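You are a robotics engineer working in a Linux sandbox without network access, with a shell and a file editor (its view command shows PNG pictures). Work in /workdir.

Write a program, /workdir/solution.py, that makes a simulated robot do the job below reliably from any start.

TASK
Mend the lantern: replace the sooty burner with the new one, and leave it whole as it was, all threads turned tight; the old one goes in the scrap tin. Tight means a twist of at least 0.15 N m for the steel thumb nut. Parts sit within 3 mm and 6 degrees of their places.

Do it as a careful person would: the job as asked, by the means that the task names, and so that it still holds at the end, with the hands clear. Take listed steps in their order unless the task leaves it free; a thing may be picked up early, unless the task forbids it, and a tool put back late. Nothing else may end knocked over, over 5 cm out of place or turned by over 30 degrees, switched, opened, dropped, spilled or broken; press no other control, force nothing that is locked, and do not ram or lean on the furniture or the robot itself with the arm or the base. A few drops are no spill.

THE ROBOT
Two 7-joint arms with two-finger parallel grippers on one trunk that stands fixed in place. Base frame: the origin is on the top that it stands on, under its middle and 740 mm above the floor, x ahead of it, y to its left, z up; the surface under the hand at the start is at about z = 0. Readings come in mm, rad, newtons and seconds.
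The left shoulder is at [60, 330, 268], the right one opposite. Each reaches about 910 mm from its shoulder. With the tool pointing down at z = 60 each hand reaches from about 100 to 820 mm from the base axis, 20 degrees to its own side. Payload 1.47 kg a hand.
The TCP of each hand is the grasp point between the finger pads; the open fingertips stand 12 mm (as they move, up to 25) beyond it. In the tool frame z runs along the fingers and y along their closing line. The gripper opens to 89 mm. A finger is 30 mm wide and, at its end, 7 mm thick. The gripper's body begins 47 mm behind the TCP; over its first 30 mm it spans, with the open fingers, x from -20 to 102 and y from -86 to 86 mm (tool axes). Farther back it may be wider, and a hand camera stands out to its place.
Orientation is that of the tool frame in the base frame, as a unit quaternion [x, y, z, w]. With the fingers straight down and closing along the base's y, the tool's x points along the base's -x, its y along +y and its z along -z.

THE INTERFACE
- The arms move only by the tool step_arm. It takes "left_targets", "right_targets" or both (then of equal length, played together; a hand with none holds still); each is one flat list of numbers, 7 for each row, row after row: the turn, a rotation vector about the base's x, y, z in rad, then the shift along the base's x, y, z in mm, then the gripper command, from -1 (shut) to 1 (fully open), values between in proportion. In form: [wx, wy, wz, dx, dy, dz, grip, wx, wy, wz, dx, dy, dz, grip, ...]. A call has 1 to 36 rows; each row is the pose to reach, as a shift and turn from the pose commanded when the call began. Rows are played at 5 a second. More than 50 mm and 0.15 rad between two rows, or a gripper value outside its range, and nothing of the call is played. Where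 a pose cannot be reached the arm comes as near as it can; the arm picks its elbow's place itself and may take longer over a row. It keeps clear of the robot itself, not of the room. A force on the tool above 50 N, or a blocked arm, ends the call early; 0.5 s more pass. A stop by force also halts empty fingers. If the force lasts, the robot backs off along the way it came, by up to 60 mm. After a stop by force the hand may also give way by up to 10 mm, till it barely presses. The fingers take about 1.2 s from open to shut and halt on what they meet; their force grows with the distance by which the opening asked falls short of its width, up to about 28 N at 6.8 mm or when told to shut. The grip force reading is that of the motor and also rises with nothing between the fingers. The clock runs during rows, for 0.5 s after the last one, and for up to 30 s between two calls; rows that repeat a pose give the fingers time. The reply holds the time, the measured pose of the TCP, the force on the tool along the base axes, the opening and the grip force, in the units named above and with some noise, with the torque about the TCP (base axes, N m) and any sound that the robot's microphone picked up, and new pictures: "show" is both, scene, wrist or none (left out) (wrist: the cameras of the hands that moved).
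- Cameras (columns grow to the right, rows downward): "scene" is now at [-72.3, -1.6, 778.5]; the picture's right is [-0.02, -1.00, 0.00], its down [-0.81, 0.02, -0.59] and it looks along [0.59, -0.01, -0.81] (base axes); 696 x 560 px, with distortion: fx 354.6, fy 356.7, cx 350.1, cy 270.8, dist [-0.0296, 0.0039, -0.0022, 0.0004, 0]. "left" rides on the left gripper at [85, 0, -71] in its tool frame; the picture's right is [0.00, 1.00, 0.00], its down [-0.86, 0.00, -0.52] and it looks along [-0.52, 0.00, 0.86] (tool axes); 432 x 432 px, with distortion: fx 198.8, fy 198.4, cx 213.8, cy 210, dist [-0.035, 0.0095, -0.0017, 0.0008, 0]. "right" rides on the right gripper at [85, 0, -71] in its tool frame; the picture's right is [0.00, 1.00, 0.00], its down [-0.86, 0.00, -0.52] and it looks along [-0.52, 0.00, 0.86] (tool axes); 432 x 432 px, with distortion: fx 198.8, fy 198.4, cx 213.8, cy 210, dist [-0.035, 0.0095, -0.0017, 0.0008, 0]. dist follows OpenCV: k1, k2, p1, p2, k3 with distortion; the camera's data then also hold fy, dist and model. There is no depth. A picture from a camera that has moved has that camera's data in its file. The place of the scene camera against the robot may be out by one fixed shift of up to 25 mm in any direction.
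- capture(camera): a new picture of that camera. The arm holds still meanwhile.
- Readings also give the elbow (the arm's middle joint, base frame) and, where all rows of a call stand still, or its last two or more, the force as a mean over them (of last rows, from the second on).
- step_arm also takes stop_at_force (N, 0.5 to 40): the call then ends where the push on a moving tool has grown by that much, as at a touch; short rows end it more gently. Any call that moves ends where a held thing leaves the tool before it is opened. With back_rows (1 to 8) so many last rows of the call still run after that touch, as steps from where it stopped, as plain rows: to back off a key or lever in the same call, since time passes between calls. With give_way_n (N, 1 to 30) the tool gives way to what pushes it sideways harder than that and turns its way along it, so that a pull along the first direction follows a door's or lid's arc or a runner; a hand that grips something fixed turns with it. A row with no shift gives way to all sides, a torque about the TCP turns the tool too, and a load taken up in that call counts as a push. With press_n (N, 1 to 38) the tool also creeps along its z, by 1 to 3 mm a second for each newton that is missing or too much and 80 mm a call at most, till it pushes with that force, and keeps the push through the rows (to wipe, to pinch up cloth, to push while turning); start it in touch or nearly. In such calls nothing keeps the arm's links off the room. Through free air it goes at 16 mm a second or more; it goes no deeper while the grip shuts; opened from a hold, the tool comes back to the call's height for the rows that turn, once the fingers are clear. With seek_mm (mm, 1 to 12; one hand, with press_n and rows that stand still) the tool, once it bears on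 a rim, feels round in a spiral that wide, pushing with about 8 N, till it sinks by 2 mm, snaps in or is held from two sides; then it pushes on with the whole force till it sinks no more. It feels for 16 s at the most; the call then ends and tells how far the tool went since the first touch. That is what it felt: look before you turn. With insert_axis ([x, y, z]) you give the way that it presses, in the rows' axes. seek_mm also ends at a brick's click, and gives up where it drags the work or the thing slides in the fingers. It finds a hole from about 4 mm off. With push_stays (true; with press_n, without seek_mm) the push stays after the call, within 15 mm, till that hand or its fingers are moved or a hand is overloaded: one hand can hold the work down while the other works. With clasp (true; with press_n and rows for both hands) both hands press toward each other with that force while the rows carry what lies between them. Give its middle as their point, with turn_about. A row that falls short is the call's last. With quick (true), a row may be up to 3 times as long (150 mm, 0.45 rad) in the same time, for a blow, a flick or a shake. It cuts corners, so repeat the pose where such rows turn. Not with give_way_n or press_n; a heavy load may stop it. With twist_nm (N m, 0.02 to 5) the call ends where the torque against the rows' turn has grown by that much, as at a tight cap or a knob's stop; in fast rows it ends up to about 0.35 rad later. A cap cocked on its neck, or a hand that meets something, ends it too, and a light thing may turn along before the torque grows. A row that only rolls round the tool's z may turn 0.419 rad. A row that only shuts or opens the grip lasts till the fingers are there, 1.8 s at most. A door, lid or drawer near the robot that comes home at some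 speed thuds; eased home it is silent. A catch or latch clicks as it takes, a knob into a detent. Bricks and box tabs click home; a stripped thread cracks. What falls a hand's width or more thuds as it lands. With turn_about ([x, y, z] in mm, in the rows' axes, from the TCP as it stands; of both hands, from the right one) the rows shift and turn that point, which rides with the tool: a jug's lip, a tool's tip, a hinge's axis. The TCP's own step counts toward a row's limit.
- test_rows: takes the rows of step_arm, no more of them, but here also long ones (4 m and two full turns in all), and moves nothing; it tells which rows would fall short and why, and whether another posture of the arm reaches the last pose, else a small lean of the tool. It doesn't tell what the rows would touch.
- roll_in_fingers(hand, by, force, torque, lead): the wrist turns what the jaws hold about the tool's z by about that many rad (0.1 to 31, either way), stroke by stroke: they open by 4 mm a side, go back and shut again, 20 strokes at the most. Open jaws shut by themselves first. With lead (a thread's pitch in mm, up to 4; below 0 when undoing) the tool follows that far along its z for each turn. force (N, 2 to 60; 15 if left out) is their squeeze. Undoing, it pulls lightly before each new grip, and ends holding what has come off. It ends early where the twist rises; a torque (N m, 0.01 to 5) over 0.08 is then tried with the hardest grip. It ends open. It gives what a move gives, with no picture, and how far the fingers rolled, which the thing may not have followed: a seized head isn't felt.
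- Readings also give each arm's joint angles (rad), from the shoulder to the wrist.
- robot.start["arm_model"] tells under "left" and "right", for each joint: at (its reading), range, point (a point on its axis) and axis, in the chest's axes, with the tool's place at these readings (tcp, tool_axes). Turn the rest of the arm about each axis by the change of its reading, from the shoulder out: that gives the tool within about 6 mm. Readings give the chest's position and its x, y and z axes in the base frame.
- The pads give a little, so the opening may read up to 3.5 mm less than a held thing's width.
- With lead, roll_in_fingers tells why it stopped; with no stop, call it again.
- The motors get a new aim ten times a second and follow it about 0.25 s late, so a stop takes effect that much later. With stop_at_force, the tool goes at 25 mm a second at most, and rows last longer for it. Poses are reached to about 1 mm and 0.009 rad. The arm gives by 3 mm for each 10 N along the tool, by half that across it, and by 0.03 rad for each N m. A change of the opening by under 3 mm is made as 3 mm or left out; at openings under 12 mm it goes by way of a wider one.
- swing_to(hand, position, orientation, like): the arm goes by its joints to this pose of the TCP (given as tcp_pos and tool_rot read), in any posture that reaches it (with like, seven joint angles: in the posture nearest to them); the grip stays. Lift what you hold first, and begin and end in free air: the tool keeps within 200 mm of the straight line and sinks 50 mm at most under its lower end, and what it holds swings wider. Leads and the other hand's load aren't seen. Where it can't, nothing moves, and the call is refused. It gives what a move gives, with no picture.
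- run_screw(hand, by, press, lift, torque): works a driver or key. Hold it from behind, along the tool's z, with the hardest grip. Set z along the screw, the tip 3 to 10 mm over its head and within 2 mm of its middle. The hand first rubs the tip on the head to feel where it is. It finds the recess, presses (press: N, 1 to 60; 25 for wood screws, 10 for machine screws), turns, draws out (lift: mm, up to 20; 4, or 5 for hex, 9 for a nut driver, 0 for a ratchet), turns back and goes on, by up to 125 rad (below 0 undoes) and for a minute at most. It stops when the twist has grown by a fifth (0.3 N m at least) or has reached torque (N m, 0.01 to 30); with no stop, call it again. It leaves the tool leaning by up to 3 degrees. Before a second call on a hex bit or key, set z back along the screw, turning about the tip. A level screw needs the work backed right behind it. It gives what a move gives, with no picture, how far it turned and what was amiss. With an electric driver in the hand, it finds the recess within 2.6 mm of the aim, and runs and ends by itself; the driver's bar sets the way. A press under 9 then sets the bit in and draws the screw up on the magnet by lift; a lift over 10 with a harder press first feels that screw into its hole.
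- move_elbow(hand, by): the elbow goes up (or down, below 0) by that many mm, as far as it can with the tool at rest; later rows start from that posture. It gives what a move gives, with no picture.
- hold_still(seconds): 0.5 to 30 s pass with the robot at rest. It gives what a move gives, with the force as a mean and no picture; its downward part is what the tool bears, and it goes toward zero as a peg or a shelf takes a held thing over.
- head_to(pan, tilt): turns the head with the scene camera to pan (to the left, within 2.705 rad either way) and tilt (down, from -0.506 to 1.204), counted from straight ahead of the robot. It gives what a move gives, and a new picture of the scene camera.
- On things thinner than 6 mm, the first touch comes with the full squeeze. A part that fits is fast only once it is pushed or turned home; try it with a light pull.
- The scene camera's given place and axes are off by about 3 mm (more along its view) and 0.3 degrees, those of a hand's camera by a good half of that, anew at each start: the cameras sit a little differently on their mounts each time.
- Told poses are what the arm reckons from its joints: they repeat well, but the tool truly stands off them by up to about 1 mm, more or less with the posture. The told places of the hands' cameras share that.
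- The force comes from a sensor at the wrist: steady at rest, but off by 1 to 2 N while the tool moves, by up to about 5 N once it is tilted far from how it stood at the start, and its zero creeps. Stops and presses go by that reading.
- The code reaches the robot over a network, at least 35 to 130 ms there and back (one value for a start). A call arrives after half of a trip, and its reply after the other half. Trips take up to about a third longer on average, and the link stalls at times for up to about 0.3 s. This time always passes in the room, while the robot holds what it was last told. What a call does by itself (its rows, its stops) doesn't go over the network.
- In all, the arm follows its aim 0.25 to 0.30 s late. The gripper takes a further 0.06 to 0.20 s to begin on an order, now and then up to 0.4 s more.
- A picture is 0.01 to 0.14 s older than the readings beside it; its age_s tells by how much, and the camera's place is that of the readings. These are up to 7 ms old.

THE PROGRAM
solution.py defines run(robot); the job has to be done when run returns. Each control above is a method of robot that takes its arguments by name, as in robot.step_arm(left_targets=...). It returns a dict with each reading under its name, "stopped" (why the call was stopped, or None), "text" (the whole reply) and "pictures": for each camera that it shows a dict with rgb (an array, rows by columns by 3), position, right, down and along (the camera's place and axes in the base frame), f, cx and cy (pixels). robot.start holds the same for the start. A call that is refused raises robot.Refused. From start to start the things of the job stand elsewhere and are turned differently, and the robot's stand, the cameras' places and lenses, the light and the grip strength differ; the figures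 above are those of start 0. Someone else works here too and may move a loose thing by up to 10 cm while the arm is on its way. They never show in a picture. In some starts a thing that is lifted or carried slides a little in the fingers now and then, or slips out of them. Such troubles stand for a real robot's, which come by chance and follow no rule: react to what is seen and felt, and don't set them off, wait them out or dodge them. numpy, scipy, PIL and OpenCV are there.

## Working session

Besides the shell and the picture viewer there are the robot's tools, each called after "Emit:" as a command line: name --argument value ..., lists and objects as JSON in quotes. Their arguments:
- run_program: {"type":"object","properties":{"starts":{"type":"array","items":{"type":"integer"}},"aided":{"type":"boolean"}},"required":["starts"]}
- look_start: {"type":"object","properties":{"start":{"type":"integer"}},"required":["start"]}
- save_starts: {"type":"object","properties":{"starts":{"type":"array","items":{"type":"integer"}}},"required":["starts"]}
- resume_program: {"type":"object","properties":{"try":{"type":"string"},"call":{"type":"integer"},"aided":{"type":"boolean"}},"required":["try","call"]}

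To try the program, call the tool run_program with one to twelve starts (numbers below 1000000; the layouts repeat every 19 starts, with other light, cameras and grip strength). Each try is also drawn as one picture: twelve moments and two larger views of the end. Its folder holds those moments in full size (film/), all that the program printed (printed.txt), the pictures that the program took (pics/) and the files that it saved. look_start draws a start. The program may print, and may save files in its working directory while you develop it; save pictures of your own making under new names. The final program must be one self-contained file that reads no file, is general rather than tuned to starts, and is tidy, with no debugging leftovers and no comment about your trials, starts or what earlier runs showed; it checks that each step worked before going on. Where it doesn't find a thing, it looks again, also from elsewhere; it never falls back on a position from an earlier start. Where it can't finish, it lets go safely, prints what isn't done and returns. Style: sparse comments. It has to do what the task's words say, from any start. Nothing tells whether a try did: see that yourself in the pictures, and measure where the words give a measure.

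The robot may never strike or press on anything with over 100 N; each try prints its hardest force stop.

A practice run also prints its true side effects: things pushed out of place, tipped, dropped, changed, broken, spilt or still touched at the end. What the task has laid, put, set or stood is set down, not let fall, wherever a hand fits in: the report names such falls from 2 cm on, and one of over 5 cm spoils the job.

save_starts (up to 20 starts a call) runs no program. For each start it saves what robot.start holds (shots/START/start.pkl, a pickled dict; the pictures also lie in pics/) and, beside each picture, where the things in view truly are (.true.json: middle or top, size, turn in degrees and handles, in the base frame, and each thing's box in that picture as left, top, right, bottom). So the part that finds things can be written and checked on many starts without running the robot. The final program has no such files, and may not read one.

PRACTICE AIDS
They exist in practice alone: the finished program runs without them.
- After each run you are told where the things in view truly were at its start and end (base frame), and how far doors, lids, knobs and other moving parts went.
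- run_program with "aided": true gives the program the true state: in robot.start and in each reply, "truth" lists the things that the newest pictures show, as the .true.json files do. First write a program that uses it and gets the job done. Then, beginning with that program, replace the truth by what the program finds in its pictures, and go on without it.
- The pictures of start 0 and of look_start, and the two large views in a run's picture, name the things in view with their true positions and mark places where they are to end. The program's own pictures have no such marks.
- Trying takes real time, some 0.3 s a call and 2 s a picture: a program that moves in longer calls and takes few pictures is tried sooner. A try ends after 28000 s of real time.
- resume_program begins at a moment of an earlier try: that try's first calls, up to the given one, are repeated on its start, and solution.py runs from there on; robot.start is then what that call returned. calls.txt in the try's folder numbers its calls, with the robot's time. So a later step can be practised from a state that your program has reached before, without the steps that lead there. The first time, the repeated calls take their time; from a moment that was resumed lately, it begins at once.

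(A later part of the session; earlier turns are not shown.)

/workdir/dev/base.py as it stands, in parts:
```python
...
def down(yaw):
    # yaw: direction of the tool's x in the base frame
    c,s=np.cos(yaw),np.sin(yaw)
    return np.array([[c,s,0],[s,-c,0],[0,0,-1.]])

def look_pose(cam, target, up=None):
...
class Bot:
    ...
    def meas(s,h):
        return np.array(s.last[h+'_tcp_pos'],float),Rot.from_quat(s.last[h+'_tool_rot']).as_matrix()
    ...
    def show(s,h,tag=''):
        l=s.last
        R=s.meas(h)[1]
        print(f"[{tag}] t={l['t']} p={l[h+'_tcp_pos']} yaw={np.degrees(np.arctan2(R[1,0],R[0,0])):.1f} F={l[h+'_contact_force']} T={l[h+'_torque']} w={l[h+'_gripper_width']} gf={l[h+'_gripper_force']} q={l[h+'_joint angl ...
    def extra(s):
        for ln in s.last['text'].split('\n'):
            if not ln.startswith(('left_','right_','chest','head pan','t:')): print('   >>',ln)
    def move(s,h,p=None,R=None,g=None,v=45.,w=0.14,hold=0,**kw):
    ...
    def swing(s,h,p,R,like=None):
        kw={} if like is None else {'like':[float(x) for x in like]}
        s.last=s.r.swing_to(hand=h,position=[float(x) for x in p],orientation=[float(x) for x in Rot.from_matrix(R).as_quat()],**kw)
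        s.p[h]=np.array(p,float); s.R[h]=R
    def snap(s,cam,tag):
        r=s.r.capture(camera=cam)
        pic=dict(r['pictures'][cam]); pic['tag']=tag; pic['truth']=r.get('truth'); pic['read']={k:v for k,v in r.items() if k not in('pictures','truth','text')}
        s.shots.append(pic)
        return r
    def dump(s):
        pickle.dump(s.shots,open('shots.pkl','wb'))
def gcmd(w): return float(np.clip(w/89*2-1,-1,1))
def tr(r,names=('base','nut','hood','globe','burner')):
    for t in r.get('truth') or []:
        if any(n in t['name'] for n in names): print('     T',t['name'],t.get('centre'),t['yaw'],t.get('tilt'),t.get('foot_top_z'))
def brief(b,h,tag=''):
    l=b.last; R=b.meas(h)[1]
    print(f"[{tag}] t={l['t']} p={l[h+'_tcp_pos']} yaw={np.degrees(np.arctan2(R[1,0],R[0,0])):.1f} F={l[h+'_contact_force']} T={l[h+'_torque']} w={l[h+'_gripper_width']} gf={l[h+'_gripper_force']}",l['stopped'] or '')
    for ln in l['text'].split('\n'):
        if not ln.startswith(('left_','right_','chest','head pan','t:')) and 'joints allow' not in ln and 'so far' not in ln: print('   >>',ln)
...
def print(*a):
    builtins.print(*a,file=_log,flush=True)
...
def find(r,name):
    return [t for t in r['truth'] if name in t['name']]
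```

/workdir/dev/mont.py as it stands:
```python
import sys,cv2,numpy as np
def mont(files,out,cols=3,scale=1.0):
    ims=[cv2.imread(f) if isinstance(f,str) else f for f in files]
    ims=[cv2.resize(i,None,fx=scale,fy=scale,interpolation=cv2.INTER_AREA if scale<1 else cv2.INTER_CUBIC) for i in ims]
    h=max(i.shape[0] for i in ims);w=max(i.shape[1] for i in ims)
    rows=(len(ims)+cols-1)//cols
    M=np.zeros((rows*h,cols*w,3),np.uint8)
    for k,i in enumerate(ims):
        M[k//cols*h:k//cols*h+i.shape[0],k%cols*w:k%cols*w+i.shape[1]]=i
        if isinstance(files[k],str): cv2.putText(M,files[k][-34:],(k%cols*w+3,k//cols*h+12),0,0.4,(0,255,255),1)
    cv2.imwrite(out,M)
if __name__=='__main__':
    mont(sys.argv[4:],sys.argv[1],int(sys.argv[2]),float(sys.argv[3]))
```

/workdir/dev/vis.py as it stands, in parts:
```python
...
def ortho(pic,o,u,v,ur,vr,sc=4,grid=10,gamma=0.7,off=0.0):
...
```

Emit:
resume_program --try "010_start17" --call 135 --aided true

```text
start 17: the program ran to its end; ended at 368 s after 19 calls; force stops 0; side effects: lan globe is still touched; picture: runs/012_start17/film.png
truly, at the start (base frame, mm): lantern base middle [506.0, -82.0, 84.0], turned 179.0 degrees; new burner middle [489.0, 98.0, 21.0], turned -136.0 degrees; lantern globe middle [506.0, -82.0, 100.0], turned 179.0 degrees; lantern hood middle [506.0, -82.0, 178.0], turned 179.0 degrees; steel thumb nut middle [558.0, -83.0, 163.0], turned 179.0 degrees; steel thumb nut middle [454.0, -81.0, 163.0], turned 179.0 degrees; sooty burner middle [506.0, -75.0, 57.0], turned 179.0 degrees; lan scrap top [300.0, 37.0, 4.0], turned -158.0 degrees; scrap tin middle [300.0, 37.0, 14.0], turned -158.0 degrees
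truly, at the end (base frame, mm): lantern base middle [506.0, -82.0, 84.0], turned -180.0 degrees; new burner middle [489.0, 98.0, 21.0], turned -136.0 degrees; lantern globe middle [381.0, -149.0, 50.0], turned -177.0 degrees; lantern hood middle [561.0, -280.0, 34.0], turned 180.0 degrees; steel thumb nut middle [441.0, -260.0, 8.0], turned 23.0 degrees; steel thumb nut middle [380.0, -260.0, 8.0], turned 22.0 degrees; sooty burner middle [506.0, -75.0, 57.0], turned -180.0 degrees; lan scrap top [300.0, 37.0, 4.0], turned -158.0 degrees; scrap tin middle [300.0, 37.0, 14.0], turned -158.0 degrees; lantern leaflet middle [894.0, -155.0, 133.0], turned -170.0 degrees
```

```bash
cd /workdir; cat runs/012*/log.txt | cut -c1-330
```

```text
[] t=354.8 p=[506.2, -80.9, 160.8] yaw=89.8 F=[0.0, 0.2, -0.2] T=[0.02, -0.09, 0.04] w=70.0 gf=0.1 
[-0.15, -0.03, 0.14]
[globe] t=356.7 p=[505.6, -81.1, 159.9] yaw=90.3 F=[-0.1, -0.3, -0.8] T=[0.01, -0.06, 0.02] w=50.2 gf=27.3 
[globe up] t=360.2 p=[506.3, -81.4, 200.3] yaw=90.3 F=[-0.1, 0.0, -2.1] T=[-0.01, -0.01, 0.02] w=50.2 gf=27.3 
     T lantern globe [506.0, -82.0, 140.0] -179.0 0 [90.0, 190.0]
[] t=361.7 p=[506.2, -81.3, 290.3] yaw=90.3 F=[0.1, -0.2, -1.8] T=[0.03, 0.01, 0.02] w=50.2 gf=27.2 
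     T lantern globe [506.0, -82.0, 230.0] -179.0 0 [180.0, 280.0]
[] t=363.9 p=[380.1, -149.8, 290.1] yaw=90.3 F=[-0.4, 0.3, -2.1] T=[-0.05, -0.05, 0.02] w=50.2 gf=27.5 
     T lantern globe [380.0, -150.0, 230.0] -179.0 0 [180.0, 280.0]
[] t=365.5 p=[380.5, -149.4, 119.0] yaw=90.3 F=[-0.1, 0.0, -2.0] T=[-0.02, -0.02, 0.02] w=50.2 gf=26.7 
     T lantern globe [380.0, -150.0, 57.0] -177.0 0 [7.0, 107.0]
[put] t=367.7 p=[380.7, -149.2, 111.3] yaw=90.3 F=[0.0, 0.1, -0.6] T=[-0.05, 0.04, 0.01] w=50.2 gf=26.8 stopped in row 8 (right hand): the force on the tool changed by as much as was asked; the commanded pose now lies on the row's line, as far along as the tool got
   >> stopped in row 8 (right hand): the force on the tool changed by as much as was asked; the commanded pose now lies on the row's line, as far along as the tool got
     T lantern globe [381.0, -149.0, 50.0] -177.0 0 [0.0, 100.0]
```

```bash
cd /workdir; cat > dev/e12.py <<'E'
def run(robot):
    b=Bot(robot)
    h='right'
    def T(tag):
        brief(b,h,tag); tr(b.snap(h,'globe held'),('globe',))
    try:
        L=np.array([506.2,-81.5,0]); yaw=0
        b.move(h,L+[0,0,200],down(np.pi/2),g=gcmd(70))
        b.move(h,L+[0,0,160],v=10,hold=2)
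        b.move(h,g=-1); brief(b,h,'globe')
        b.move(h,L+[0,0,196],v=8); T('up')
        b.move(h,L+[0,115,196],v=15); T('out')
        P=np.array([390,-60.])
        b.move(h,[400,0,196],v=15); b.move(h,[*P,196],v=15)
        b.move(h,[*P,120],v=15); T('low')
        for k in range(3):
            b.move(h,[300,-150,120]); b.move(h,[*P,120]); T('shake')
        b.move(h,[340,-120,120]); P=b.p[h][:2].copy()
        b.move(h,[*P,105],v=1.5,stop_at_force=2); T('put')
        z=b.p[h][2]
        for d in (1,2,3,4,5):
            b.move(h,[*P,z-d],hold=2); brief(b,h,'push')
        for yaw,zz in ((90,166),(90,160),(90,156),(90,152),(90,148),(97.5,160),(105,160),(112.5,160),(120,160)):
            b.move(h,g=gcmd(66)); b.move(h,[*P,zz-50],down(np.radians(yaw)),hold=1); b.move(h,g=-1,hold=1); T(f'{yaw} {zz}')
        b.move(h,g=gcmd(80))
        for zz in (150,200,280):
            b.move(h,[*P,zz],hold=2); b.snap(h,'globe on table')
        b.snap('scene','scene')
    finally:
        b.dump()
E
cat dev/base.py dev/e12.py > solution.py
```

```text
(no output)
```

Emit:
resume_program --try "010_start17" --call 135 --aided true

```text
start 17: the program ran to its end; ended at 415 s after 72 calls; force stops 0; side effects: none; picture: runs/013_start17/film.png
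truly, at the start (base frame, mm): lantern base middle [506.0, -82.0, 84.0], turned 179.0 degrees; new burner middle [489.0, 98.0, 21.0], turned -136.0 degrees; lantern globe middle [506.0, -82.0, 100.0], turned 179.0 degrees; lantern hood middle [506.0, -82.0, 178.0], turned 179.0 degrees; steel thumb nut middle [558.0, -83.0, 163.0], turned 179.0 degrees; steel thumb nut middle [454.0, -81.0, 163.0], turned 179.0 degrees; sooty burner middle [506.0, -75.0, 57.0], turned 179.0 degrees; lan scrap top [300.0, 37.0, 4.0], turned -158.0 degrees; scrap tin middle [300.0, 37.0, 14.0], turned -158.0 degrees
truly, at the end (base frame, mm): lantern base middle [506.0, -82.0, 84.0], turned -180.0 degrees; new burner middle [489.0, 98.0, 21.0], turned -136.0 degrees; lantern globe middle [341.0, -120.0, 50.0], turned 175.0 degrees; lantern hood middle [561.0, -280.0, 34.0], turned 180.0 degrees; steel thumb nut middle [441.0, -260.0, 8.0], turned 23.0 degrees; steel thumb nut middle [380.0, -260.0, 8.0], turned 22.0 degrees; sooty burner middle [506.0, -76.0, 57.0], turned -180.0 degrees; lan scrap top [300.0, 37.0, 4.0], turned -158.0 degrees; scrap tin middle [300.0, 37.0, 14.0], turned -158.0 degrees
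```

```bash
cd /workdir; cat runs/013*/log.txt | cut -c1-140 | sed 's/T=\[[^]]*\]//'
cat > dev/e13.py <<'E'
def run(robot):
    b=Bot(robot)
    def B(r):
        t=find(r,'new burner')
        if not t: return None,None
        t=t[0]; a=np.radians(t['yaw']+90)
        return np.array(t['centre'])+6*np.array([np.cos(a),np.sin(a),0])-[0,0,21],t
    P,t=B(robot.start)
    h='left' if P[1]>0 else 'right'; o='left' if h=='right' else 'right'; sg=1 if h=='left' else -1
    def M(tag,*a,**k):
        b.move(h,*a,**k); l=b.last
        Q,t=B(b.snap(h,tag))
        print(tag,l['t'],'w',l[h+'_gripper_width'],'tcp',l[h+'_tcp_pos'],'rel',None if t is None else (np.round(Q-b.meas(h)[0]),t['yaw'],t['tilt']),l['stopped'] or '')
        for ln in l['text'].split('\n'):
            if not ln.startswith(('left_','right_','chest','head pan','t:')) and 'joints allow' not in ln and 'so far' not in ln and 'stopped in' not in ln: print('   >>',ln)
        return Q,t
    try:
        b.move(o,[480,-sg*280,400])
        for k in range(3):
            print('at',P)
            P,t=M('over',[*P[:2],260],down(-sg*1.5),g=gcmd(50),hold=1)
            P,t=M('near',[*P[:2],110],hold=1)
            P,t=M('near',[*P[:2],90],hold=1)
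            if t['tilt']>5: break
            M('down',[*P[:2],48],v=15,hold=1)
            b.move(h,g=-1)
            M('lift',[*P[:2],150],v=15)
            for j,y in enumerate((130,-60,130,0)):
                if b.last[h+'_gripper_width']<20: break
                Q,t=M('carry',[380,y*sg,150+20*j])
            if b.last[h+'_gripper_width']<20:
                P,t=M('lost',b.p[h]+[0,0,50],g=1); continue
            M('lower',[*P[:2],150]); M('lower',[*P[:2],60])
            M('put',[*P[:2],44],v=2,stop_at_force=2)
            b.move(h,g=gcmd(50)); b.move(h,[*P[:2],260]); b.move(h,[450,sg*280,300])
    finally:
        b.dump()
E
cat dev/base.py dev/e13.py > solution.py
```

```text
[globe] t=346.0 p=[505.7, -81.1, 160.1] yaw=90.3 F=[-0.2, -0.1, -0.3]  w=50.2 gf=27.1 
[up] t=347.6 p=[505.9, -80.9, 196.5] yaw=90.3 F=[-0.4, -0.1, -1.8]  w=50.2 gf=27.5 
     T lantern globe [506.0, -81.0, 136.0] -180.0 0 [86.0, 186.0]
[out] t=349.8 p=[505.8, 33.9, 195.6] yaw=90.3 F=[-0.7, -0.4, -2.3]  w=50.2 gf=27.7 
     T lantern globe [506.0, 34.0, 135.0] -180.0 0 [85.0, 185.0]
[low] t=355.4 p=[389.5, -59.5, 120.1] yaw=90.3 F=[-0.2, -0.3, -1.7]  w=50.2 gf=27.5 
     T lantern globe [390.0, -59.0, 60.0] -180.0 0 [10.0, 110.0]
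[shake] t=357.8 p=[390.4, -60.2, 119.9] yaw=90.2 F=[-0.5, 0.1, -2.1]  w=50.2 gf=27.7 
     T lantern globe [391.0, -60.0, 60.0] -180.0 0 [10.0, 110.0]
[shake] t=361.0 p=[389.0, -60.5, 119.7] yaw=90.3 F=[-0.2, 0.0, -1.7]  w=50.2 gf=28.0 
     T lantern globe [389.0, -60.0, 60.0] -180.0 0 [10.0, 110.0]
[shake] t=365.0 p=[389.6, -60.4, 120.5] yaw=90.3 F=[-0.1, 0.2, -2.0]  w=49.5 gf=26.8 
     T lantern globe [390.0, -60.0, 56.0] 175.0 1 [6.0, 106.0]
[put] t=368.6 p=[339.7, -119.6, 114.2] yaw=90.3 F=[-0.7, 0.6, -0.7]  w=49.5 gf=27.3 stopped in row 6 (right hand): the
   >> stopped in row 6 (right hand): the force on the tool changed by as much as was asked; the commanded pose now lies on the row's line, a
     T lantern globe [340.0, -119.0, 50.0] 175.0 0 [0.0, 100.0]
[push] t=369.8 p=[339.8, -119.6, 114.2] yaw=90.3 F=[-0.4, 0.4, -0.5]  w=49.5 gf=27.0 
[push] t=370.9 p=[340.9, -120.2, 114.1] yaw=90.3 F=[-1.5, 0.8, 1.9]  w=49.5 gf=27.1 
[push] t=372.1 p=[340.9, -119.7, 114.0] yaw=90.3 F=[-2.6, -0.1, 4.3]  w=49.5 gf=27.0 
[push] t=373.3 p=[341.0, -119.8, 114.0] yaw=90.3 F=[-3.2, 0.4, 6.6]  w=49.5 gf=27.0 
[push] t=374.5 p=[341.1, -119.7, 114.0] yaw=90.3 F=[-4.5, -0.1, 9.1]  w=49.5 gf=27.1 
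[90 166] t=379.1 p=[340.7, -119.8, 116.4] yaw=89.7 F=[-0.5, 0.0, -0.3]  w=49.5 gf=27.0 
     T lantern globe [341.0, -120.0, 50.0] 175.0 0 [0.0, 100.0]
[90 160] t=382.9 p=[340.6, -120.6, 110.2] yaw=89.7 F=[-0.2, 0.2, -0.4]  w=49.5 gf=27.9 
     T lantern globe [341.0, -121.0, 50.0] 175.0 0 [0.0, 100.0]
[90 156] t=386.7 p=[340.6, -120.3, 106.1] yaw=89.7 F=[-0.2, -0.6, -0.5]  w=49.5 gf=27.7 
     T lantern globe [341.0, -121.0, 50.0] 175.0 0 [0.0, 100.0]
[90 152] t=390.5 p=[340.5, -120.0, 102.0] yaw=89.8 F=[-0.5, -0.2, -0.5]  w=49.5 gf=27.8 
     T lantern globe [341.0, -120.0, 50.0] 175.0 0 [0.0, 100.0]
[90 148] t=394.3 p=[340.1, -120.0, 98.3] yaw=89.8 F=[-0.1, 0.3, -0.4]  w=51.5 gf=27.8 
     T lantern globe [340.0, -120.0, 50.0] 175.0 0 [0.0, 100.0]
[97.5 160] t=398.1 p=[340.6, -120.6, 110.2] yaw=97.3 F=[-0.5, 0.1, -0.6]  w=48.8 gf=27.6 
     T lantern globe [341.0, -120.0, 50.0] 175.0 0 [0.0, 100.0]
[105 160] t=401.9 p=[340.5, -120.6, 110.1] yaw=104.7 F=[-0.2, -0.1, -0.7]  w=49.2 gf=27.4 
     T lantern globe [341.0, -120.0, 50.0] 175.0 0 [0.0, 100.0]
[112.5 160] t=405.7 p=[340.5, -120.7, 110.1] yaw=112.2 F=[-0.7, -0.3, -0.8]  w=50.2 gf=27.6 
     T lantern globe [340.0, -120.0, 50.0] 175.0 0 [0.0, 100.0]
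[120 160] t=409.5 p=[340.5, -120.6, 110.1] yaw=120.0 F=[-0.4, 0.0, -0.7]  w=49.5 gf=27.1 
     T lantern globe [341.0, -120.0, 50.0] 175.0 0 [0.0, 100.0]
```

Emit:
run_program --starts '[33,35,36,52,54,55,71,73]' --aided true

```text
start 33: the program ran to its end; ended at 92 s after 85 calls; force stops 0; side effects: none; picture: runs/014_start33/film.png
truly, at the start (base frame, mm): lantern base middle [600.0, -11.0, 84.0], turned -166.0 degrees; new burner middle [400.0, 50.0, 21.0], turned 64.0 degrees; lantern globe middle [600.0, -11.0, 100.0], turned -166.0 degrees; lantern hood middle [600.0, -11.0, 178.0], turned -166.0 degrees; steel thumb nut middle [650.0, 2.0, 163.0], turned -166.0 degrees; steel thumb nut middle [550.0, -24.0, 163.0], turned -166.0 degrees; sooty burner middle [599.0, -5.0, 57.0], turned -166.0 degrees; lan scrap top [392.0, -108.0, 4.0], turned -177.0 degrees; scrap tin middle [392.0, -108.0, 14.0], turned -177.0 degrees
truly, at the end (base frame, mm): lantern base middle [600.0, -11.0, 84.0], turned -166.0 degrees; new burner middle [402.0, 47.0, 21.0], turned 61.0 degrees; lantern globe middle [600.0, -11.0, 100.0], turned -166.0 degrees; lantern hood middle [600.0, -11.0, 178.0], turned -166.0 degrees; steel thumb nut middle [650.0, 2.0, 163.0], turned -166.0 degrees; steel thumb nut middle [550.0, -24.0, 163.0], turned -166.0 degrees; sooty burner middle [599.0, -5.0, 57.0], turned -166.0 degrees; lan scrap top [392.0, -108.0, 4.0], turned -177.0 degrees; scrap tin middle [392.0, -108.0, 14.0], turned -177.0 degrees

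start 35: the program ran to its end; ended at 89 s after 85 calls; force stops 0; side effects: none; picture: runs/014_start35/film.png
truly, at the start (base frame, mm): lantern base middle [595.0, 88.0, 84.0], turned 173.0 degrees; new burner middle [389.0, 55.0, 21.0], turned -162.0 degrees; lantern globe middle [595.0, 88.0, 100.0], turned 173.0 degrees; lantern hood middle [595.0, 88.0, 178.0], turned 173.0 degrees; steel thumb nut middle [647.0, 82.0, 163.0], turned 173.0 degrees; steel thumb nut middle [543.0, 94.0, 163.0], turned 173.0 degrees; sooty burner middle [596.0, 94.0, 57.0], turned 173.0 degrees; lan scrap top [359.0, -103.0, 4.0], turned -172.0 degrees; scrap tin middle [359.0, -103.0, 14.0], turned -172.0 degrees
truly, at the end (base frame, mm): lantern base middle [595.0, 88.0, 84.0], turned 173.0 degrees; new burner middle [468.0, 101.0, 22.0], turned -37.0 degrees; lantern globe middle [595.0, 88.0, 100.0], turned 173.0 degrees; lantern hood middle [595.0, 88.0, 178.0], turned 173.0 degrees; steel thumb nut middle [647.0, 82.0, 163.0], turned 173.0 degrees; steel thumb nut middle [543.0, 94.0, 163.0], turned 173.0 degrees; sooty burner middle [596.0, 94.0, 57.0], turned 173.0 degrees; lan scrap top [359.0, -103.0, 4.0], turned -172.0 degrees; lantern leaflet middle [747.0, -240.0, 133.0], turned 165.0 degrees; scrap tin middle [359.0, -103.0, 14.0], turned -172.0 degrees

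start 36: the program ran to its end; ended at 92 s after 85 calls; force stops 0; side effects: none; picture: runs/014_start36/film.png
truly, at the start (base frame, mm): lantern base middle [506.0, -82.0, 84.0], turned 179.0 degrees; new burner middle [489.0, 98.0, 21.0], turned -136.0 degrees; lantern globe middle [506.0, -82.0, 100.0], turned 179.0 degrees; lantern hood middle [506.0, -82.0, 178.0], turned 179.0 degrees; steel thumb nut middle [558.0, -83.0, 163.0], turned 179.0 degrees; steel thumb nut middle [454.0, -81.0, 163.0], turned 179.0 degrees; sooty burner middle [506.0, -75.0, 57.0], turned 179.0 degrees; lan scrap top [300.0, 37.0, 4.0], turned -158.0 degrees; scrap tin middle [300.0, 37.0, 14.0], turned -158.0 degrees
truly, at the end (base frame, mm): lantern base middle [506.0, -82.0, 84.0], turned 179.0 degrees; new burner middle [490.0, 96.0, 21.0], turned -136.0 degrees; lantern globe middle [506.0, -82.0, 100.0], turned 179.0 degrees; lantern hood middle [506.0, -82.0, 178.0], turned 179.0 degrees; steel thumb nut middle [558.0, -83.0, 163.0], turned 179.0 degrees; steel thumb nut middle [454.0, -81.0, 163.0], turned 179.0 degrees; sooty burner middle [506.0, -75.0, 57.0], turned 179.0 degrees; lan scrap top [300.0, 37.0, 4.0], turned -158.0 degrees; scrap tin middle [300.0, 37.0, 14.0], turned -158.0 degrees

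start 52: the program ran to its end; ended at 83 s after 85 calls; force stops 0; side effects: none; picture: runs/014_start52/film.png
truly, at the start (base frame, mm): lantern base middle [600.0, -11.0, 84.0], turned -166.0 degrees; new burner middle [401.0, 50.0, 21.0], turned 64.0 degrees; lantern globe middle [600.0, -11.0, 100.0], turned -166.0 degrees; lantern hood middle [600.0, -11.0, 178.0], turned -166.0 degrees; steel thumb nut middle [650.0, 2.0, 163.0], turned -166.0 degrees; steel thumb nut middle [550.0, -24.0, 163.0], turned -166.0 degrees; sooty burner middle [599.0, -5.0, 57.0], turned -166.0 degrees; lan scrap top [392.0, -108.0, 4.0], turned -177.0 degrees; scrap tin middle [392.0, -108.0, 14.0], turned -177.0 degrees
truly, at the end (base frame, mm): lantern base middle [600.0, -11.0, 84.0], turned -166.0 degrees; new burner middle [402.0, 47.0, 21.0], turned 64.0 degrees; lantern globe middle [600.0, -11.0, 100.0], turned -166.0 degrees; lantern hood middle [600.0, -11.0, 178.0], turned -166.0 degrees; steel thumb nut middle [650.0, 2.0, 163.0], turned -166.0 degrees; steel thumb nut middle [550.0, -24.0, 163.0], turned -166.0 degrees; sooty burner middle [599.0, -5.0, 57.0], turned -166.0 degrees; lan scrap top [392.0, -108.0, 4.0], turned -177.0 degrees; scrap tin middle [392.0, -108.0, 14.0], turned -177.0 degrees

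start 54: the program ran to its end; ended at 82 s after 85 calls; force stops 0; side effects: none; picture: runs/014_start54/film.png
truly, at the start (base frame, mm): lantern base middle [595.0, 88.0, 84.0], turned 173.0 degrees; new burner middle [389.0, 54.0, 21.0], turned -162.0 degrees; lantern globe middle [595.0, 88.0, 100.0], turned 173.0 degrees; lantern hood middle [595.0, 88.0, 178.0], turned 173.0 degrees; steel thumb nut middle [647.0, 82.0, 163.0], turned 173.0 degrees; steel thumb nut middle [543.0, 93.0, 163.0], turned 173.0 degrees; sooty burner middle [596.0, 94.0, 57.0], turned 173.0 degrees; lan scrap top [359.0, -103.0, 4.0], turned -172.0 degrees; scrap tin middle [359.0, -103.0, 14.0], turned -172.0 degrees
truly, at the end (base frame, mm): lantern base middle [595.0, 88.0, 84.0], turned 173.0 degrees; new burner middle [386.0, 53.0, 21.0], turned -164.0 degrees; lantern globe middle [595.0, 88.0, 100.0], turned 173.0 degrees; lantern hood middle [595.0, 88.0, 178.0], turned 173.0 degrees; steel thumb nut middle [647.0, 82.0, 163.0], turned 173.0 degrees; steel thumb nut middle [543.0, 93.0, 163.0], turned 173.0 degrees; sooty burner middle [596.0, 94.0, 57.0], turned 173.0 degrees; lan scrap top [359.0, -103.0, 4.0], turned -172.0 degrees; lantern leaflet middle [747.0, -240.0, 133.0], turned 165.0 degrees; scrap tin middle [359.0, -103.0, 14.0], turned -172.0 degrees

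start 55: the program ran to its end; ended at 75 s after 70 calls; force stops 0; side effects: none; picture: runs/014_start55/film.png
truly, at the start (base frame, mm): lantern base middle [506.0, -82.0, 84.0], turned 179.0 degrees; new burner middle [489.0, 98.0, 21.0], turned -136.0 degrees; lantern globe middle [506.0, -82.0, 100.0], turned 179.0 degrees; lantern hood middle [506.0, -82.0, 178.0], turned 179.0 degrees; steel thumb nut middle [558.0, -83.0, 163.0], turned 179.0 degrees; steel thumb nut middle [454.0, -81.0, 163.0], turned 179.0 degrees; sooty burner middle [506.0, -75.0, 57.0], turned 179.0 degrees; lan scrap top [300.0, 37.0, 4.0], turned -158.0 degrees; scrap tin middle [300.0, 37.0, 14.0], turned -158.0 degrees
truly, at the end (base frame, mm): lantern base middle [506.0, -82.0, 84.0], turned 179.0 degrees; new burner middle [479.0, 92.0, 21.0], turned -147.0 degrees; lantern globe middle [506.0, -82.0, 100.0], turned 179.0 degrees; lantern hood middle [506.0, -82.0, 178.0], turned 179.0 degrees; steel thumb nut middle [558.0, -83.0, 163.0], turned 179.0 degrees; steel thumb nut middle [454.0, -81.0, 163.0], turned 179.0 degrees; sooty burner middle [506.0, -75.0, 57.0], turned 179.0 degrees; lan scrap top [300.0, 37.0, 4.0], turned -158.0 degrees; scrap tin middle [300.0, 37.0, 14.0], turned -158.0 degrees

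start 71: the program ran to its end; ended at 87 s after 85 calls; force stops 0; side effects: none; picture: runs/014_start71/film.png
truly, at the start (base frame, mm): lantern base middle [600.0, -11.0, 84.0], turned -166.0 degrees; new burner middle [401.0, 50.0, 21.0], turned 64.0 degrees; lantern globe middle [600.0, -11.0, 100.0], turned -166.0 degrees; lantern hood middle [600.0, -11.0, 178.0], turned -166.0 degrees; steel thumb nut middle [650.0, 2.0, 163.0], turned -166.0 degrees; steel thumb nut middle [550.0, -24.0, 163.0], turned -166.0 degrees; sooty burner middle [599.0, -5.0, 57.0], turned -166.0 degrees; lan scrap top [392.0, -108.0, 4.0], turned -177.0 degrees; scrap tin middle [392.0, -108.0, 14.0], turned -177.0 degrees
truly, at the end (base frame, mm): lantern base middle [600.0, -11.0, 84.0], turned -166.0 degrees; new burner middle [400.0, 48.0, 21.0], turned 64.0 degrees; lantern globe middle [600.0, -11.0, 100.0], turned -166.0 degrees; lantern hood middle [600.0, -11.0, 178.0], turned -166.0 degrees; steel thumb nut middle [650.0, 2.0, 163.0], turned -166.0 degrees; steel thumb nut middle [550.0, -24.0, 163.0], turned -166.0 degrees; sooty burner middle [599.0, -5.0, 57.0], turned -166.0 degrees; lan scrap top [392.0, -108.0, 4.0], turned -177.0 degrees; scrap tin middle [392.0, -108.0, 14.0], turned -177.0 degrees

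start 73: the program ran to its end; ended at 85 s after 85 calls; force stops 0; side effects: none; picture: runs/014_start73/film.png
truly, at the start (base frame, mm): lantern base middle [595.0, 88.0, 84.0], turned 173.0 degrees; new burner middle [389.0, 54.0, 21.0], turned -162.0 degrees; lantern globe middle [595.0, 88.0, 100.0], turned 173.0 degrees; lantern hood middle [595.0, 88.0, 178.0], turned 173.0 degrees; steel thumb nut middle [647.0, 82.0, 163.0], turned 173.0 degrees; steel thumb nut middle [543.0, 93.0, 163.0], turned 173.0 degrees; sooty burner middle [596.0, 94.0, 57.0], turned 173.0 degrees; lan scrap top [359.0, -103.0, 4.0], turned -172.0 degrees; scrap tin middle [359.0, -103.0, 14.0], turned -172.0 degrees
truly, at the end (base frame, mm): lantern base middle [595.0, 88.0, 84.0], turned 173.0 degrees; new burner middle [389.0, 54.0, 21.0], turned -164.0 degrees; lantern globe middle [595.0, 88.0, 100.0], turned 173.0 degrees; lantern hood middle [595.0, 88.0, 178.0], turned 173.0 degrees; steel thumb nut middle [647.0, 82.0, 163.0], turned 173.0 degrees; steel thumb nut middle [543.0, 93.0, 163.0], turned 173.0 degrees; sooty burner middle [596.0, 94.0, 57.0], turned 173.0 degrees; lan scrap top [359.0, -103.0, 4.0], turned -172.0 degrees; lantern leaflet middle [747.0, -240.0, 133.0], turned 165.0 degrees; scrap tin middle [359.0, -103.0, 14.0], turned -172.0 degrees
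```

```bash
cd /workdir; for s in 35 55; do echo == $s; cat runs/014_start$s/log.txt | sed 's/array//; s/  */ /g' | cut -c1-210 | awk '{k=$0; sub(/.*rel/,"",k); if(k!=p) print; p=k}' | head -34; done; for s in 33 54 73; do echo == $s;  grep -E '^(lift|carry|lower)' runs/014_start$s/log.txt | sed 's/.*rel//; s/array//; s/ //g; s/-0\./0./g' | uniq | tr '\n' ' '; done
```

```text
== 35
at [390.85410197 49.2936609 0. ]
over 4.9 w 49.9 tcp [391.5, 49.5, 259.7] rel (([ -1., -0., -260.]), -162.0, 0) 
near 6.5 w 49.9 tcp [390.6, 50.0, 109.2] rel (([ 0., -1., -109.]), -162.0, 0) 
near 7.6 w 49.9 tcp [391.4, 49.5, 89.6] rel (([ -1., -0., -90.]), -162.0, 0) 
down 9.1 w 49.9 tcp [390.8, 49.3, 47.9] rel (([ 0., -0., -48.]), -162.0, 0) 
lift 12.6 w 27.6 tcp [390.8, 49.1, 150.5] rel (([ 0., -1., -48.]), -162.0, 0) 
carry 13.9 w 27.6 tcp [379.9, 130.1, 149.9] rel (([ -0., 0., -48.]), -162.0, 0) 
carry 15.7 w 27.6 tcp [379.7, -61.0, 170.2] rel (([ 0., 0., -48.]), -163.0, 0) 
carry 17.5 w 27.6 tcp [379.6, 130.2, 190.3] rel (([ 0., -1., -48.]), -163.0, 0) 
carry 19.6 w 27.6 tcp [380.3, 0.3, 209.5] rel (([ -1., -0., -48.]), -163.0, 0) 
lower 21.5 w 27.6 tcp [391.0, 49.0, 149.8] rel (([ -0., -1., -48.]), -163.0, 0) 
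lower 22.6 w 27.6 tcp [391.3, 48.8, 59.8] rel (([ -1., -1., -48.]), -163.0, 0) 
put 24.9 w 27.6 tcp [391.6, 48.9, 47.9] rel (([ 0., -1., -48.]), -163.0, 0) stopped in row 8 (left hand): the force on the tool changed by as much as was asked; the commanded pose now lies on the row's line, as
at [390.85410197 49.2936609 0. ]
over 32.6 w 49.6 tcp [390.5, 50.0, 260.2] rel (([ 1., -2., -260.]), -163.0, 0) 
near 34.3 w 49.6 tcp [391.7, 49.2, 110.0] rel (([ 0., -1., -110.]), -163.0, 0) 
near 35.4 w 49.6 tcp [391.5, 49.2, 89.9] rel (([ 0., -1., -90.]), -163.0, 0) 
down 36.8 w 49.6 tcp [391.5, 49.4, 48.3] rel (([ 0., -1., -48.]), -163.0, 0) 
lift 41.2 w 27.6 tcp [391.6, 48.2, 150.0] rel (([ -1., -1., -48.]), -163.0, 0) 
carry 42.3 w 27.6 tcp [379.1, 130.8, 149.1] rel (([ -0., -1., -48.]), -163.0, 0) 
carry 44.1 w 27.6 tcp [379.5, -59.8, 169.5] rel (([ 0., -1., -48.]), -163.0, 0) 
carry 45.8 w 27.6 tcp [378.9, 130.2, 189.3] rel (([ -0., -1., -48.]), -163.0, 0) 
carry 47.9 w 27.6 tcp [379.7, 1.1, 210.4] rel (([ 0., -1., -48.]), -163.0, 0) 
lower 50.9 w 27.6 tcp [391.7, 48.0, 60.3] rel (([ -1., -1., -49.]), -163.0, 0) 
put 53.1 w 27.6 tcp [392.1, 47.8, 48.2] rel (([ -0., -1., -48.]), -163.0, 0) stopped in row 8 (left hand): the force on the tool changed by as much as was asked; the commanded pose now lies on the row's line, a
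at [391.75423023 48.26217146 0. ]
over 60.9 w 49.6 tcp [390.8, 49.8, 259.8] rel (([ 1., -3., -260.]), -163.0, 0) 
near 62.6 w 49.6 tcp [391.0, 48.5, 109.8] rel (([ 1., -1., -110.]), -163.0, 0) 
near 63.6 w 49.6 tcp [391.1, 48.6, 90.0] rel (([ 1., -1., -90.]), -163.0, 0) 
down 65.1 w 49.6 tcp [391.3, 48.3, 48.0] rel (([ 0., -1., -48.]), -163.0, 0) 
lift 68.8 w 27.6 tcp [391.3, 48.6, 149.9] rel (([ -1., -1., -48.]), -163.0, 0) 
carry 70.7 w 27.6 tcp [379.5, 130.9, 150.0] rel (([ 0., -2., -48.]), -163.0, 0) 
carry 73.2 w 27.6 tcp [379.8, -58.6, 169.7] rel (([ -0., -1., -48.]), -163.0, 0) 
carry 75.7 w 27.6 tcp [379.1, 130.2, 190.0] rel (([ -0., -2., -48.]), -163.0, 0) 
== 55
at [493.16795022 93.6839612 0. ]
over 4.5 w 50.0 tcp [493.6, 94.3, 260.3] rel (([ -0., -1., -260.]), -136.0, 0) 
near 6.3 w 50.0 tcp [493.4, 94.0, 109.7] rel (([ -0., -0., -110.]), -136.0, 0) 
near 7.5 w 50.0 tcp [493.0, 94.0, 89.3] rel (([ 0., -0., -89.]), -136.0, 0) 
down 9.1 w 50.0 tcp [492.8, 94.0, 47.6] rel (([ 0., -0., -48.]), -136.0, 0) 
lift 12.9 w 28.0 tcp [493.3, 94.2, 149.8] rel (([ -0., 0., -48.]), -136.0, 0) 
carry 14.5 w 28.0 tcp [380.2, 130.0, 149.4] rel (([ -0., 1., -48.]), -136.0, 0) 
carry 18.9 w 28.0 tcp [379.9, 130.0, 189.9] rel (([ 0., 1., -48.]), -136.0, 0) 
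carry 21.0 w 28.0 tcp [379.8, 0.7, 210.3] rel (([ 0., -0., -48.]), -136.0, 0) 
lower 23.4 w 28.0 tcp [493.2, 93.0, 149.7] rel (([ -0., 1., -48.]), -136.0, 0) 
lower 24.8 w 28.0 tcp [492.7, 93.3, 59.9] rel (([ 0., 0., -48.]), -136.0, 0) 
put 27.2 w 28.0 tcp [493.2, 93.4, 47.9] rel (([ -0., 0., -48.]), -136.0, 0) stopped in row 8 (left hand): the force on the tool changed by as much as was asked; the commanded pose now lies on the row's line, as
at [493.16795022 93.6839612 0. ]
over 35.6 w 49.6 tcp [493.5, 94.9, 259.9] rel (([ -0., -1., -260.]), -136.0, 0) 
near 37.4 w 49.6 tcp [492.6, 94.9, 109.5] rel (([ 1., -1., -110.]), -136.0, 0) 
near 38.6 w 49.6 tcp [492.8, 94.2, 89.8] rel (([ 0., -1., -90.]), -136.0, 0) 
down 40.3 w 49.6 tcp [493.2, 94.4, 47.8] rel (([ -0., -1., -48.]), -136.0, 0) 
lift 43.4 w 0.0 tcp [493.3, 94.7, 116.9] rel (([ -11., -5., -117.]), -151.0, 5) stopped in row 5 (left hand): the held thing left the tool; the commanded pose is now the measured one
lost 44.6 w 51.2 tcp [493.0, 94.7, 166.8] rel (([ -11., -7., -167.]), -147.0, 0) 
at [482.26783421 87.96797659 0. ]
over 46.2 w 50.0 tcp [481.9, 87.7, 260.2] rel (([ 0., 0., -260.]), -147.0, 0) 
near 48.0 w 50.0 tcp [482.0, 87.7, 109.9] rel (([ 0., 0., -110.]), -147.0, 0) 
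near 49.2 w 50.0 tcp [482.1, 87.9, 89.3] rel (([ 0., 0., -89.]), -147.0, 0) 
down 50.8 w 50.0 tcp [482.6, 88.0, 47.5] rel (([ -0., -0., -48.]), -147.0, 0) 
lift 54.6 w 27.6 tcp [482.2, 88.2, 150.0] rel (([ 0., -0., -48.]), -147.0, 0) 
carry 56.2 w 27.6 tcp [380.3, 129.5, 149.3] rel (([ -0., 0., -47.]), -147.0, 0) 
carry 58.0 w 27.6 tcp [380.2, -60.1, 169.7] rel (([ 0., 0., -48.]), -147.0, 0) 
carry 60.6 w 27.6 tcp [380.2, 129.3, 189.8] rel (([ 0., -0., -48.]), -147.0, 0) 
carry 62.8 w 27.6 tcp [380.0, -0.1, 209.8] rel (([ 0., 0., -48.]), -147.0, 0) 
lower 65.2 w 27.6 tcp [482.3, 87.2, 149.9] rel (([ -0., -0., -47.]), -147.0, 0) 
lower 66.5 w 27.6 tcp [482.0, 87.0, 59.5] rel (([ 0., -0., -48.]), -147.0, 0) 
put 69.0 w 27.6 tcp [482.4, 86.7, 47.5] rel (([ -0., 0., -48.]), -147.0, 0) stopped in row 8 (left hand): the force on the tool changed by as much as was asked; the commanded pose now lies on the row's line, as
== 33
(([1.,0.,-47.]),64.0,0) (([1.,0.,-48.]),64.0,0) (([0.,0.,-48.]),64.0,0) (([1.,0.,-47.]),64.0,0) (([1.,-1.,-48.]),64.0,0) (([0.,0.,-48.]),64.0,0) (([0.,-1.,-48.]),64.0,0) (([1.,0.,-48.]),64.0,0) (([1.,-1.,-48.]),64.0,0) (([1.,0.,-47.]),64.0,0) (([0.,0.,-50.]),61.0,0) (([0.,-1.,-48.]),61.0,0) (([1.,0.,-48.]),61.0,0) (([0.,0.,-48.]),61.0,0) (([1.,0.,-49.]),61.0,0) (([0.,0.,-48.]),61.0,0) == 54
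(([-1.,1.,-48.]),-163.0,0) (([0.,0.,-48.]),-163.0,0) (([-1.,1.,-49.]),-163.0,0) (([-1.,1.,-48.]),-163.0,0) (([-2.,1.,-49.]),-163.0,0) (([-1.,-1.,-48.]),-164.0,0) (([-1.,-1.,-49.]),-164.0,0) (([-1.,-1.,-48.]),-164.0,0) (([-1.,-1.,-49.]),-164.0,0) (([-1.,0.,-48.]),-164.0,0) (([-1.,-1.,-48.]),-164.0,1) (([-1.,0.,-48.]),-164.0,1) (([-2.,-1.,-48.]),-164.0,1) (([-1.,-1.,-48.]),-164.0,1) == 73
(([0.,1.,-50.]),-164.0,1) (([0.,-1.,-50.]),-164.0,1) (([0.,0.,-50.]),-164.0,1) (([-1.,-1.,-50.]),-164.0,1) (([0.,0.,-50.]),-164.0,1) (([-1.,0.,-50.]),-164.0,1) (([0.,1.,-50.]),-164.0,1) (([0.,1.,-48.]),-164.0,0) (([-1.,1.,-48.]),-164.0,0) (([0.,0.,-48.]),-164.0,0) (([-1.,1.,-48.]),-164.0,0) (([0.,0.,-48.]),-164.0,0) (([0.,-1.,-47.]),-164.0,0) (([0.,0.,-47.]),-164.0,0) (([0.,-1.,-48.]),-164.0,0) (([0.,0.,-47.]),-164.0,0) (([0.,0.,-48.]),-164.0,0) 
```

```bash
cd /workdir; tail -5 runs/014_start35/log.txt | cut -c1-220
```

```text
carry 77.8 w 27.6 tcp [379.2, 1.2, 210.1] rel (array([ -0.,  -1., -48.]), -163.0, 0) 
lower 79.0 w 0.0 tcp [391.3, 49.1, 149.9] rel (array([ 106.,   66., -150.]), -56.0, 140) stopped in row 2 (left hand): the held thing left the tool; the commanded pose is now the measured one
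   >> heard: thud
lower 81.0 w 0.0 tcp [391.6, 46.3, 60.2] rel (array([ 80.,  59., -59.]), -37.0, 141) 
put 83.2 w 0.0 tcp [391.5, 46.7, 44.5] rel (array([ 80.,  59., -44.]), -37.0, 141) 
```

```bash
cd /workdir; cat > dev/e14.py <<'E'
def run(robot):
    b=Bot(robot)
    try:
        h='left'
        p,R=look_pose([330,250,330],[-40,0,250],(0,0,1))
        b.move(h,[400,250,350],down(-1.5)); b.move(h,R=down(0.5)); b.move(h,p,R,hold=2); b.show(h); b.extra()
        b.snap(h,'mast')
        p,R=look_pose([330,250,330],[100,-330,250],(0,0,1))
        b.move(h,p,R,hold=2); b.show(h); b.extra()
        b.snap(h,'arm'); b.shots[-1]['q']=b.last['right_joint angles']
        b.move(h,[450,330,350],down(0)); 
        h='right'
        b.move(h,[350,0,300],down(1.0)); b.show(h)
        for P in ([28,136,186],[48,238,186],[38,187,217],[38,187,84],[71,108,186],[128,25,48],[100,-71,48],[-88,-97,48],[66,-136,52],[60,0,200],[80,0,200],[100,0,200],[100,0,50]):
            r=robot.test_rows(right_targets=[0,0,0.5,*(np.array([200,P[1],300])-b.p[h]),-0.3,0,0,0.5,*(np.array([P[0],P[1],300])-b.p[h]),-0.3,0,0,0.5,*(np.array(P)-b.p[h]),-0.3])
            print(P,r['text'])
        print(r)
        t=b.last['t']
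        b.swing(h,[400,-300,250],down(0),like=[0.1,0,0,2,0,1,0]); b.show(h); b.extra(); print(t)
        b.swing(h,[400,-300,250],down(0),like=[0.1,0,0,2,0,1,0]); b.show(h); b.extra()
        b.swing(h,[400,-300,250],down(0),like=[0.6,-0.2,-0.5,2,0,1,0]); b.show(h); b.extra()
    finally:
        b.dump()
E
cat dev/base.py dev/e14.py > solution.py
```

```text
(no output)
```

Emit:
run_program --starts '[17]'

```text
start 17: the program ran to its end; ended at 27 s after 24 calls; force stops 0; side effects: none; picture: runs/015_start17/film.png
truly, at the start (base frame, mm): lantern base middle [506.0, -82.0, 84.0], turned 179.0 degrees; new burner middle [489.0, 98.0, 21.0], turned -136.0 degrees; lantern globe middle [506.0, -82.0, 100.0], turned 179.0 degrees; lantern hood middle [506.0, -82.0, 178.0], turned 179.0 degrees; steel thumb nut middle [558.0, -83.0, 163.0], turned 179.0 degrees; steel thumb nut middle [454.0, -81.0, 163.0], turned 179.0 degrees; sooty burner middle [506.0, -75.0, 57.0], turned 179.0 degrees; lan scrap top [300.0, 37.0, 4.0], turned -158.0 degrees; scrap tin middle [300.0, 37.0, 14.0], turned -158.0 degrees
truly, at the end (base frame, mm): lantern base middle [506.0, -82.0, 84.0], turned 179.0 degrees; new burner middle [489.0, 98.0, 21.0], turned -136.0 degrees; lantern globe middle [506.0, -82.0, 100.0], turned 179.0 degrees; lantern hood middle [506.0, -82.0, 178.0], turned 179.0 degrees; steel thumb nut middle [558.0, -83.0, 163.0], turned 179.0 degrees; steel thumb nut middle [454.0, -81.0, 163.0], turned 179.0 degrees; sooty burner middle [506.0, -75.0, 57.0], turned 179.0 degrees; lan scrap top [300.0, 37.0, 4.0], turned -158.0 degrees; scrap tin middle [300.0, 37.0, 14.0], turned -158.0 degrees
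```

```bash
cd /workdir; cat runs/015*/log.txt | cut -c1-420; python3 - <<'E'
import sys; sys.path.insert(0,'dev')
from vis import *; from mont import mont
S=pickle.load(open('runs/015_start17/shots.pkl','rb'))
mont([cv2.resize(S[0]['rgb'][:360,:,::-1],None,fx=1.5,fy=1.5),ortho(S[0],[0,0,0],[1,0,0],[0,0,1],(-250,200),(-80,820),0.65,grid=50),cv2.resize(S[1]['rgb'][:360,:,::-1],None,fx=1.5,fy=1.5)],'dev/a.png',3)
E
```

```text
[] t=12.1 p=[250.2, 195.3, 276.0] yaw=33.8 F=[1.1, 0.7, -2.0] T=[-0.07, 0.22, -0.01] w=88.8 gf=0.1 q=[1.81, -1.091, -1.881, 2.368, 0.443, 1.806, -2.07] stop=None
   >> left joints allow a turn about the tool's z of: [1.745, -5.76]
[] t=14.2 p=[293.3, 157.5, 280.6] yaw=68.5 F=[0.9, 0.5, -1.7] T=[-0.14, 0.06, -0.1] w=88.8 gf=0.0 q=[1.496, -1.047, -1.796, 2.644, 0.726, 1.388, -2.309] stop=None
   >> left joints allow a turn about the tool's z of: [1.571, -5.76]
[] t=22.2 p=[349.7, 0.7, 300.2] yaw=57.5 F=[-0.1, -0.3, -0.2] T=[0.05, 0.0, 0.01] w=88.8 gf=0.0 q=[-0.061, -0.202, 0.834, 1.972, 0.154, 1.312, -0.281] stop=None
[28, 136, 186] right hand would fall short: row 2, 3 (row 2: the arm would meet the other arm; short by 73.0 mm and 0.0 rad; no clear posture reaches the last pose from here; it does with the tool turned by [0.524, -0.035, 0.0] rad about the base axes)
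[48, 238, 186] right hand would fall short: row 2, 3 (row 2: the arm would meet the other arm; short by 138.0 mm and 0.0 rad; no clear posture reaches the last pose from here)
[38, 187, 217] right hand would fall short: row 2, 3 (row 2: the arm would meet the other arm; short by 101.0 mm and 0.0 rad; no clear posture reaches the last pose from here)
[38, 187, 84] right hand would fall short: row 2, 3 (row 2: the arm would meet the other arm; short by 101.0 mm and 0.0 rad; no clear posture reaches the last pose from here; it does with the tool turned by [0.262, -0.017, 0.0] rad about the base axes)
[71, 108, 186] right hand would fall short: row 2, 3 (row 2: the arm would meet the other arm; short by 7.0 mm and 0.0 rad; no clear posture reaches the last pose from here; it does with the tool turned by [0.192, 0.175, 0.0] rad about the base axes)
[128, 25, 48] every row is in reach
[100, -71, 48] every row is in reach
[-88, -97, 48] right hand would fall short: row 2, 3 (row 2: the arm would meet the robot's body; short by 45.0 mm and 0.0 rad; another posture of the arm reaches the last pose)
[66, -136, 52] every row is in reach
[60, 0, 200] right hand would fall short: row 3 (row 3: the arm would meet the robot's body; short by 11.0 mm and 0.0 rad; no clear posture reaches the last pose from here; it does with the tool turned by [0.017, 0.262, 0.0] rad about the base axes)
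[80, 0, 200] every row is in reach
[100, 0, 200] every row is in reach
[100, 0, 50] right hand would fall short: row 3 (row 3: the arm would meet the robot's body; short by 13.0 mm and 0.0 rad; no clear posture reaches the last pose from here; it does with the tool turned by [0.017, 0.262, 0.0] rad about the base axes)
{'stopped': None, 'text': "right hand would fall short: row 3 (row 3: the arm would meet the robot's body; short by 13.0 mm and 0.0 rad; no clear posture reaches the last pose from here; it does with the tool turned by [0.017, 0.262, 0.0] rad about the base axes)", 'right hand would fall short': "row 3 (row 3: the arm would meet the robot's body; short by 13.0 mm and 0.0 rad; no clear posture reaches the last pose fr
[] t=24.6 p=[399.9, -300.5, 250.1] yaw=0.0 F=[-0.3, 0.2, -0.4] T=[-0.03, -0.03, -0.01] w=88.8 gf=0.1 q=[0.094, -0.452, -0.005, 2.41, -0.003, 1.185, 0.089] stop=None
22.2
[] t=25.4 p=[399.8, -300.5, 250.0] yaw=0.0 F=[0.0, -0.2, -0.2] T=[0.03, 0.01, 0.0] w=88.8 gf=0.0 q=[0.093, -0.454, -0.005, 2.412, -0.002, 1.183, 0.089] stop=None
[] t=26.5 p=[399.6, -300.3, 250.3] yaw=0.0 F=[-0.1, 0.1, -0.1] T=[-0.02, -0.01, 0.0] w=88.8 gf=0.1 q=[0.237, -0.459, -0.131, 2.412, -0.063, 1.185, 0.145] stop=stopped (right hand): the arm was blocked (forearm on something outside); the commanded pose is now the measured one
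   >> the right forearm leant on something, up to 20 N
   >> stops so far: 1
   >> stopped (right hand): the arm was blocked (forearm on something outside); the commanded pose is now the measured one
```

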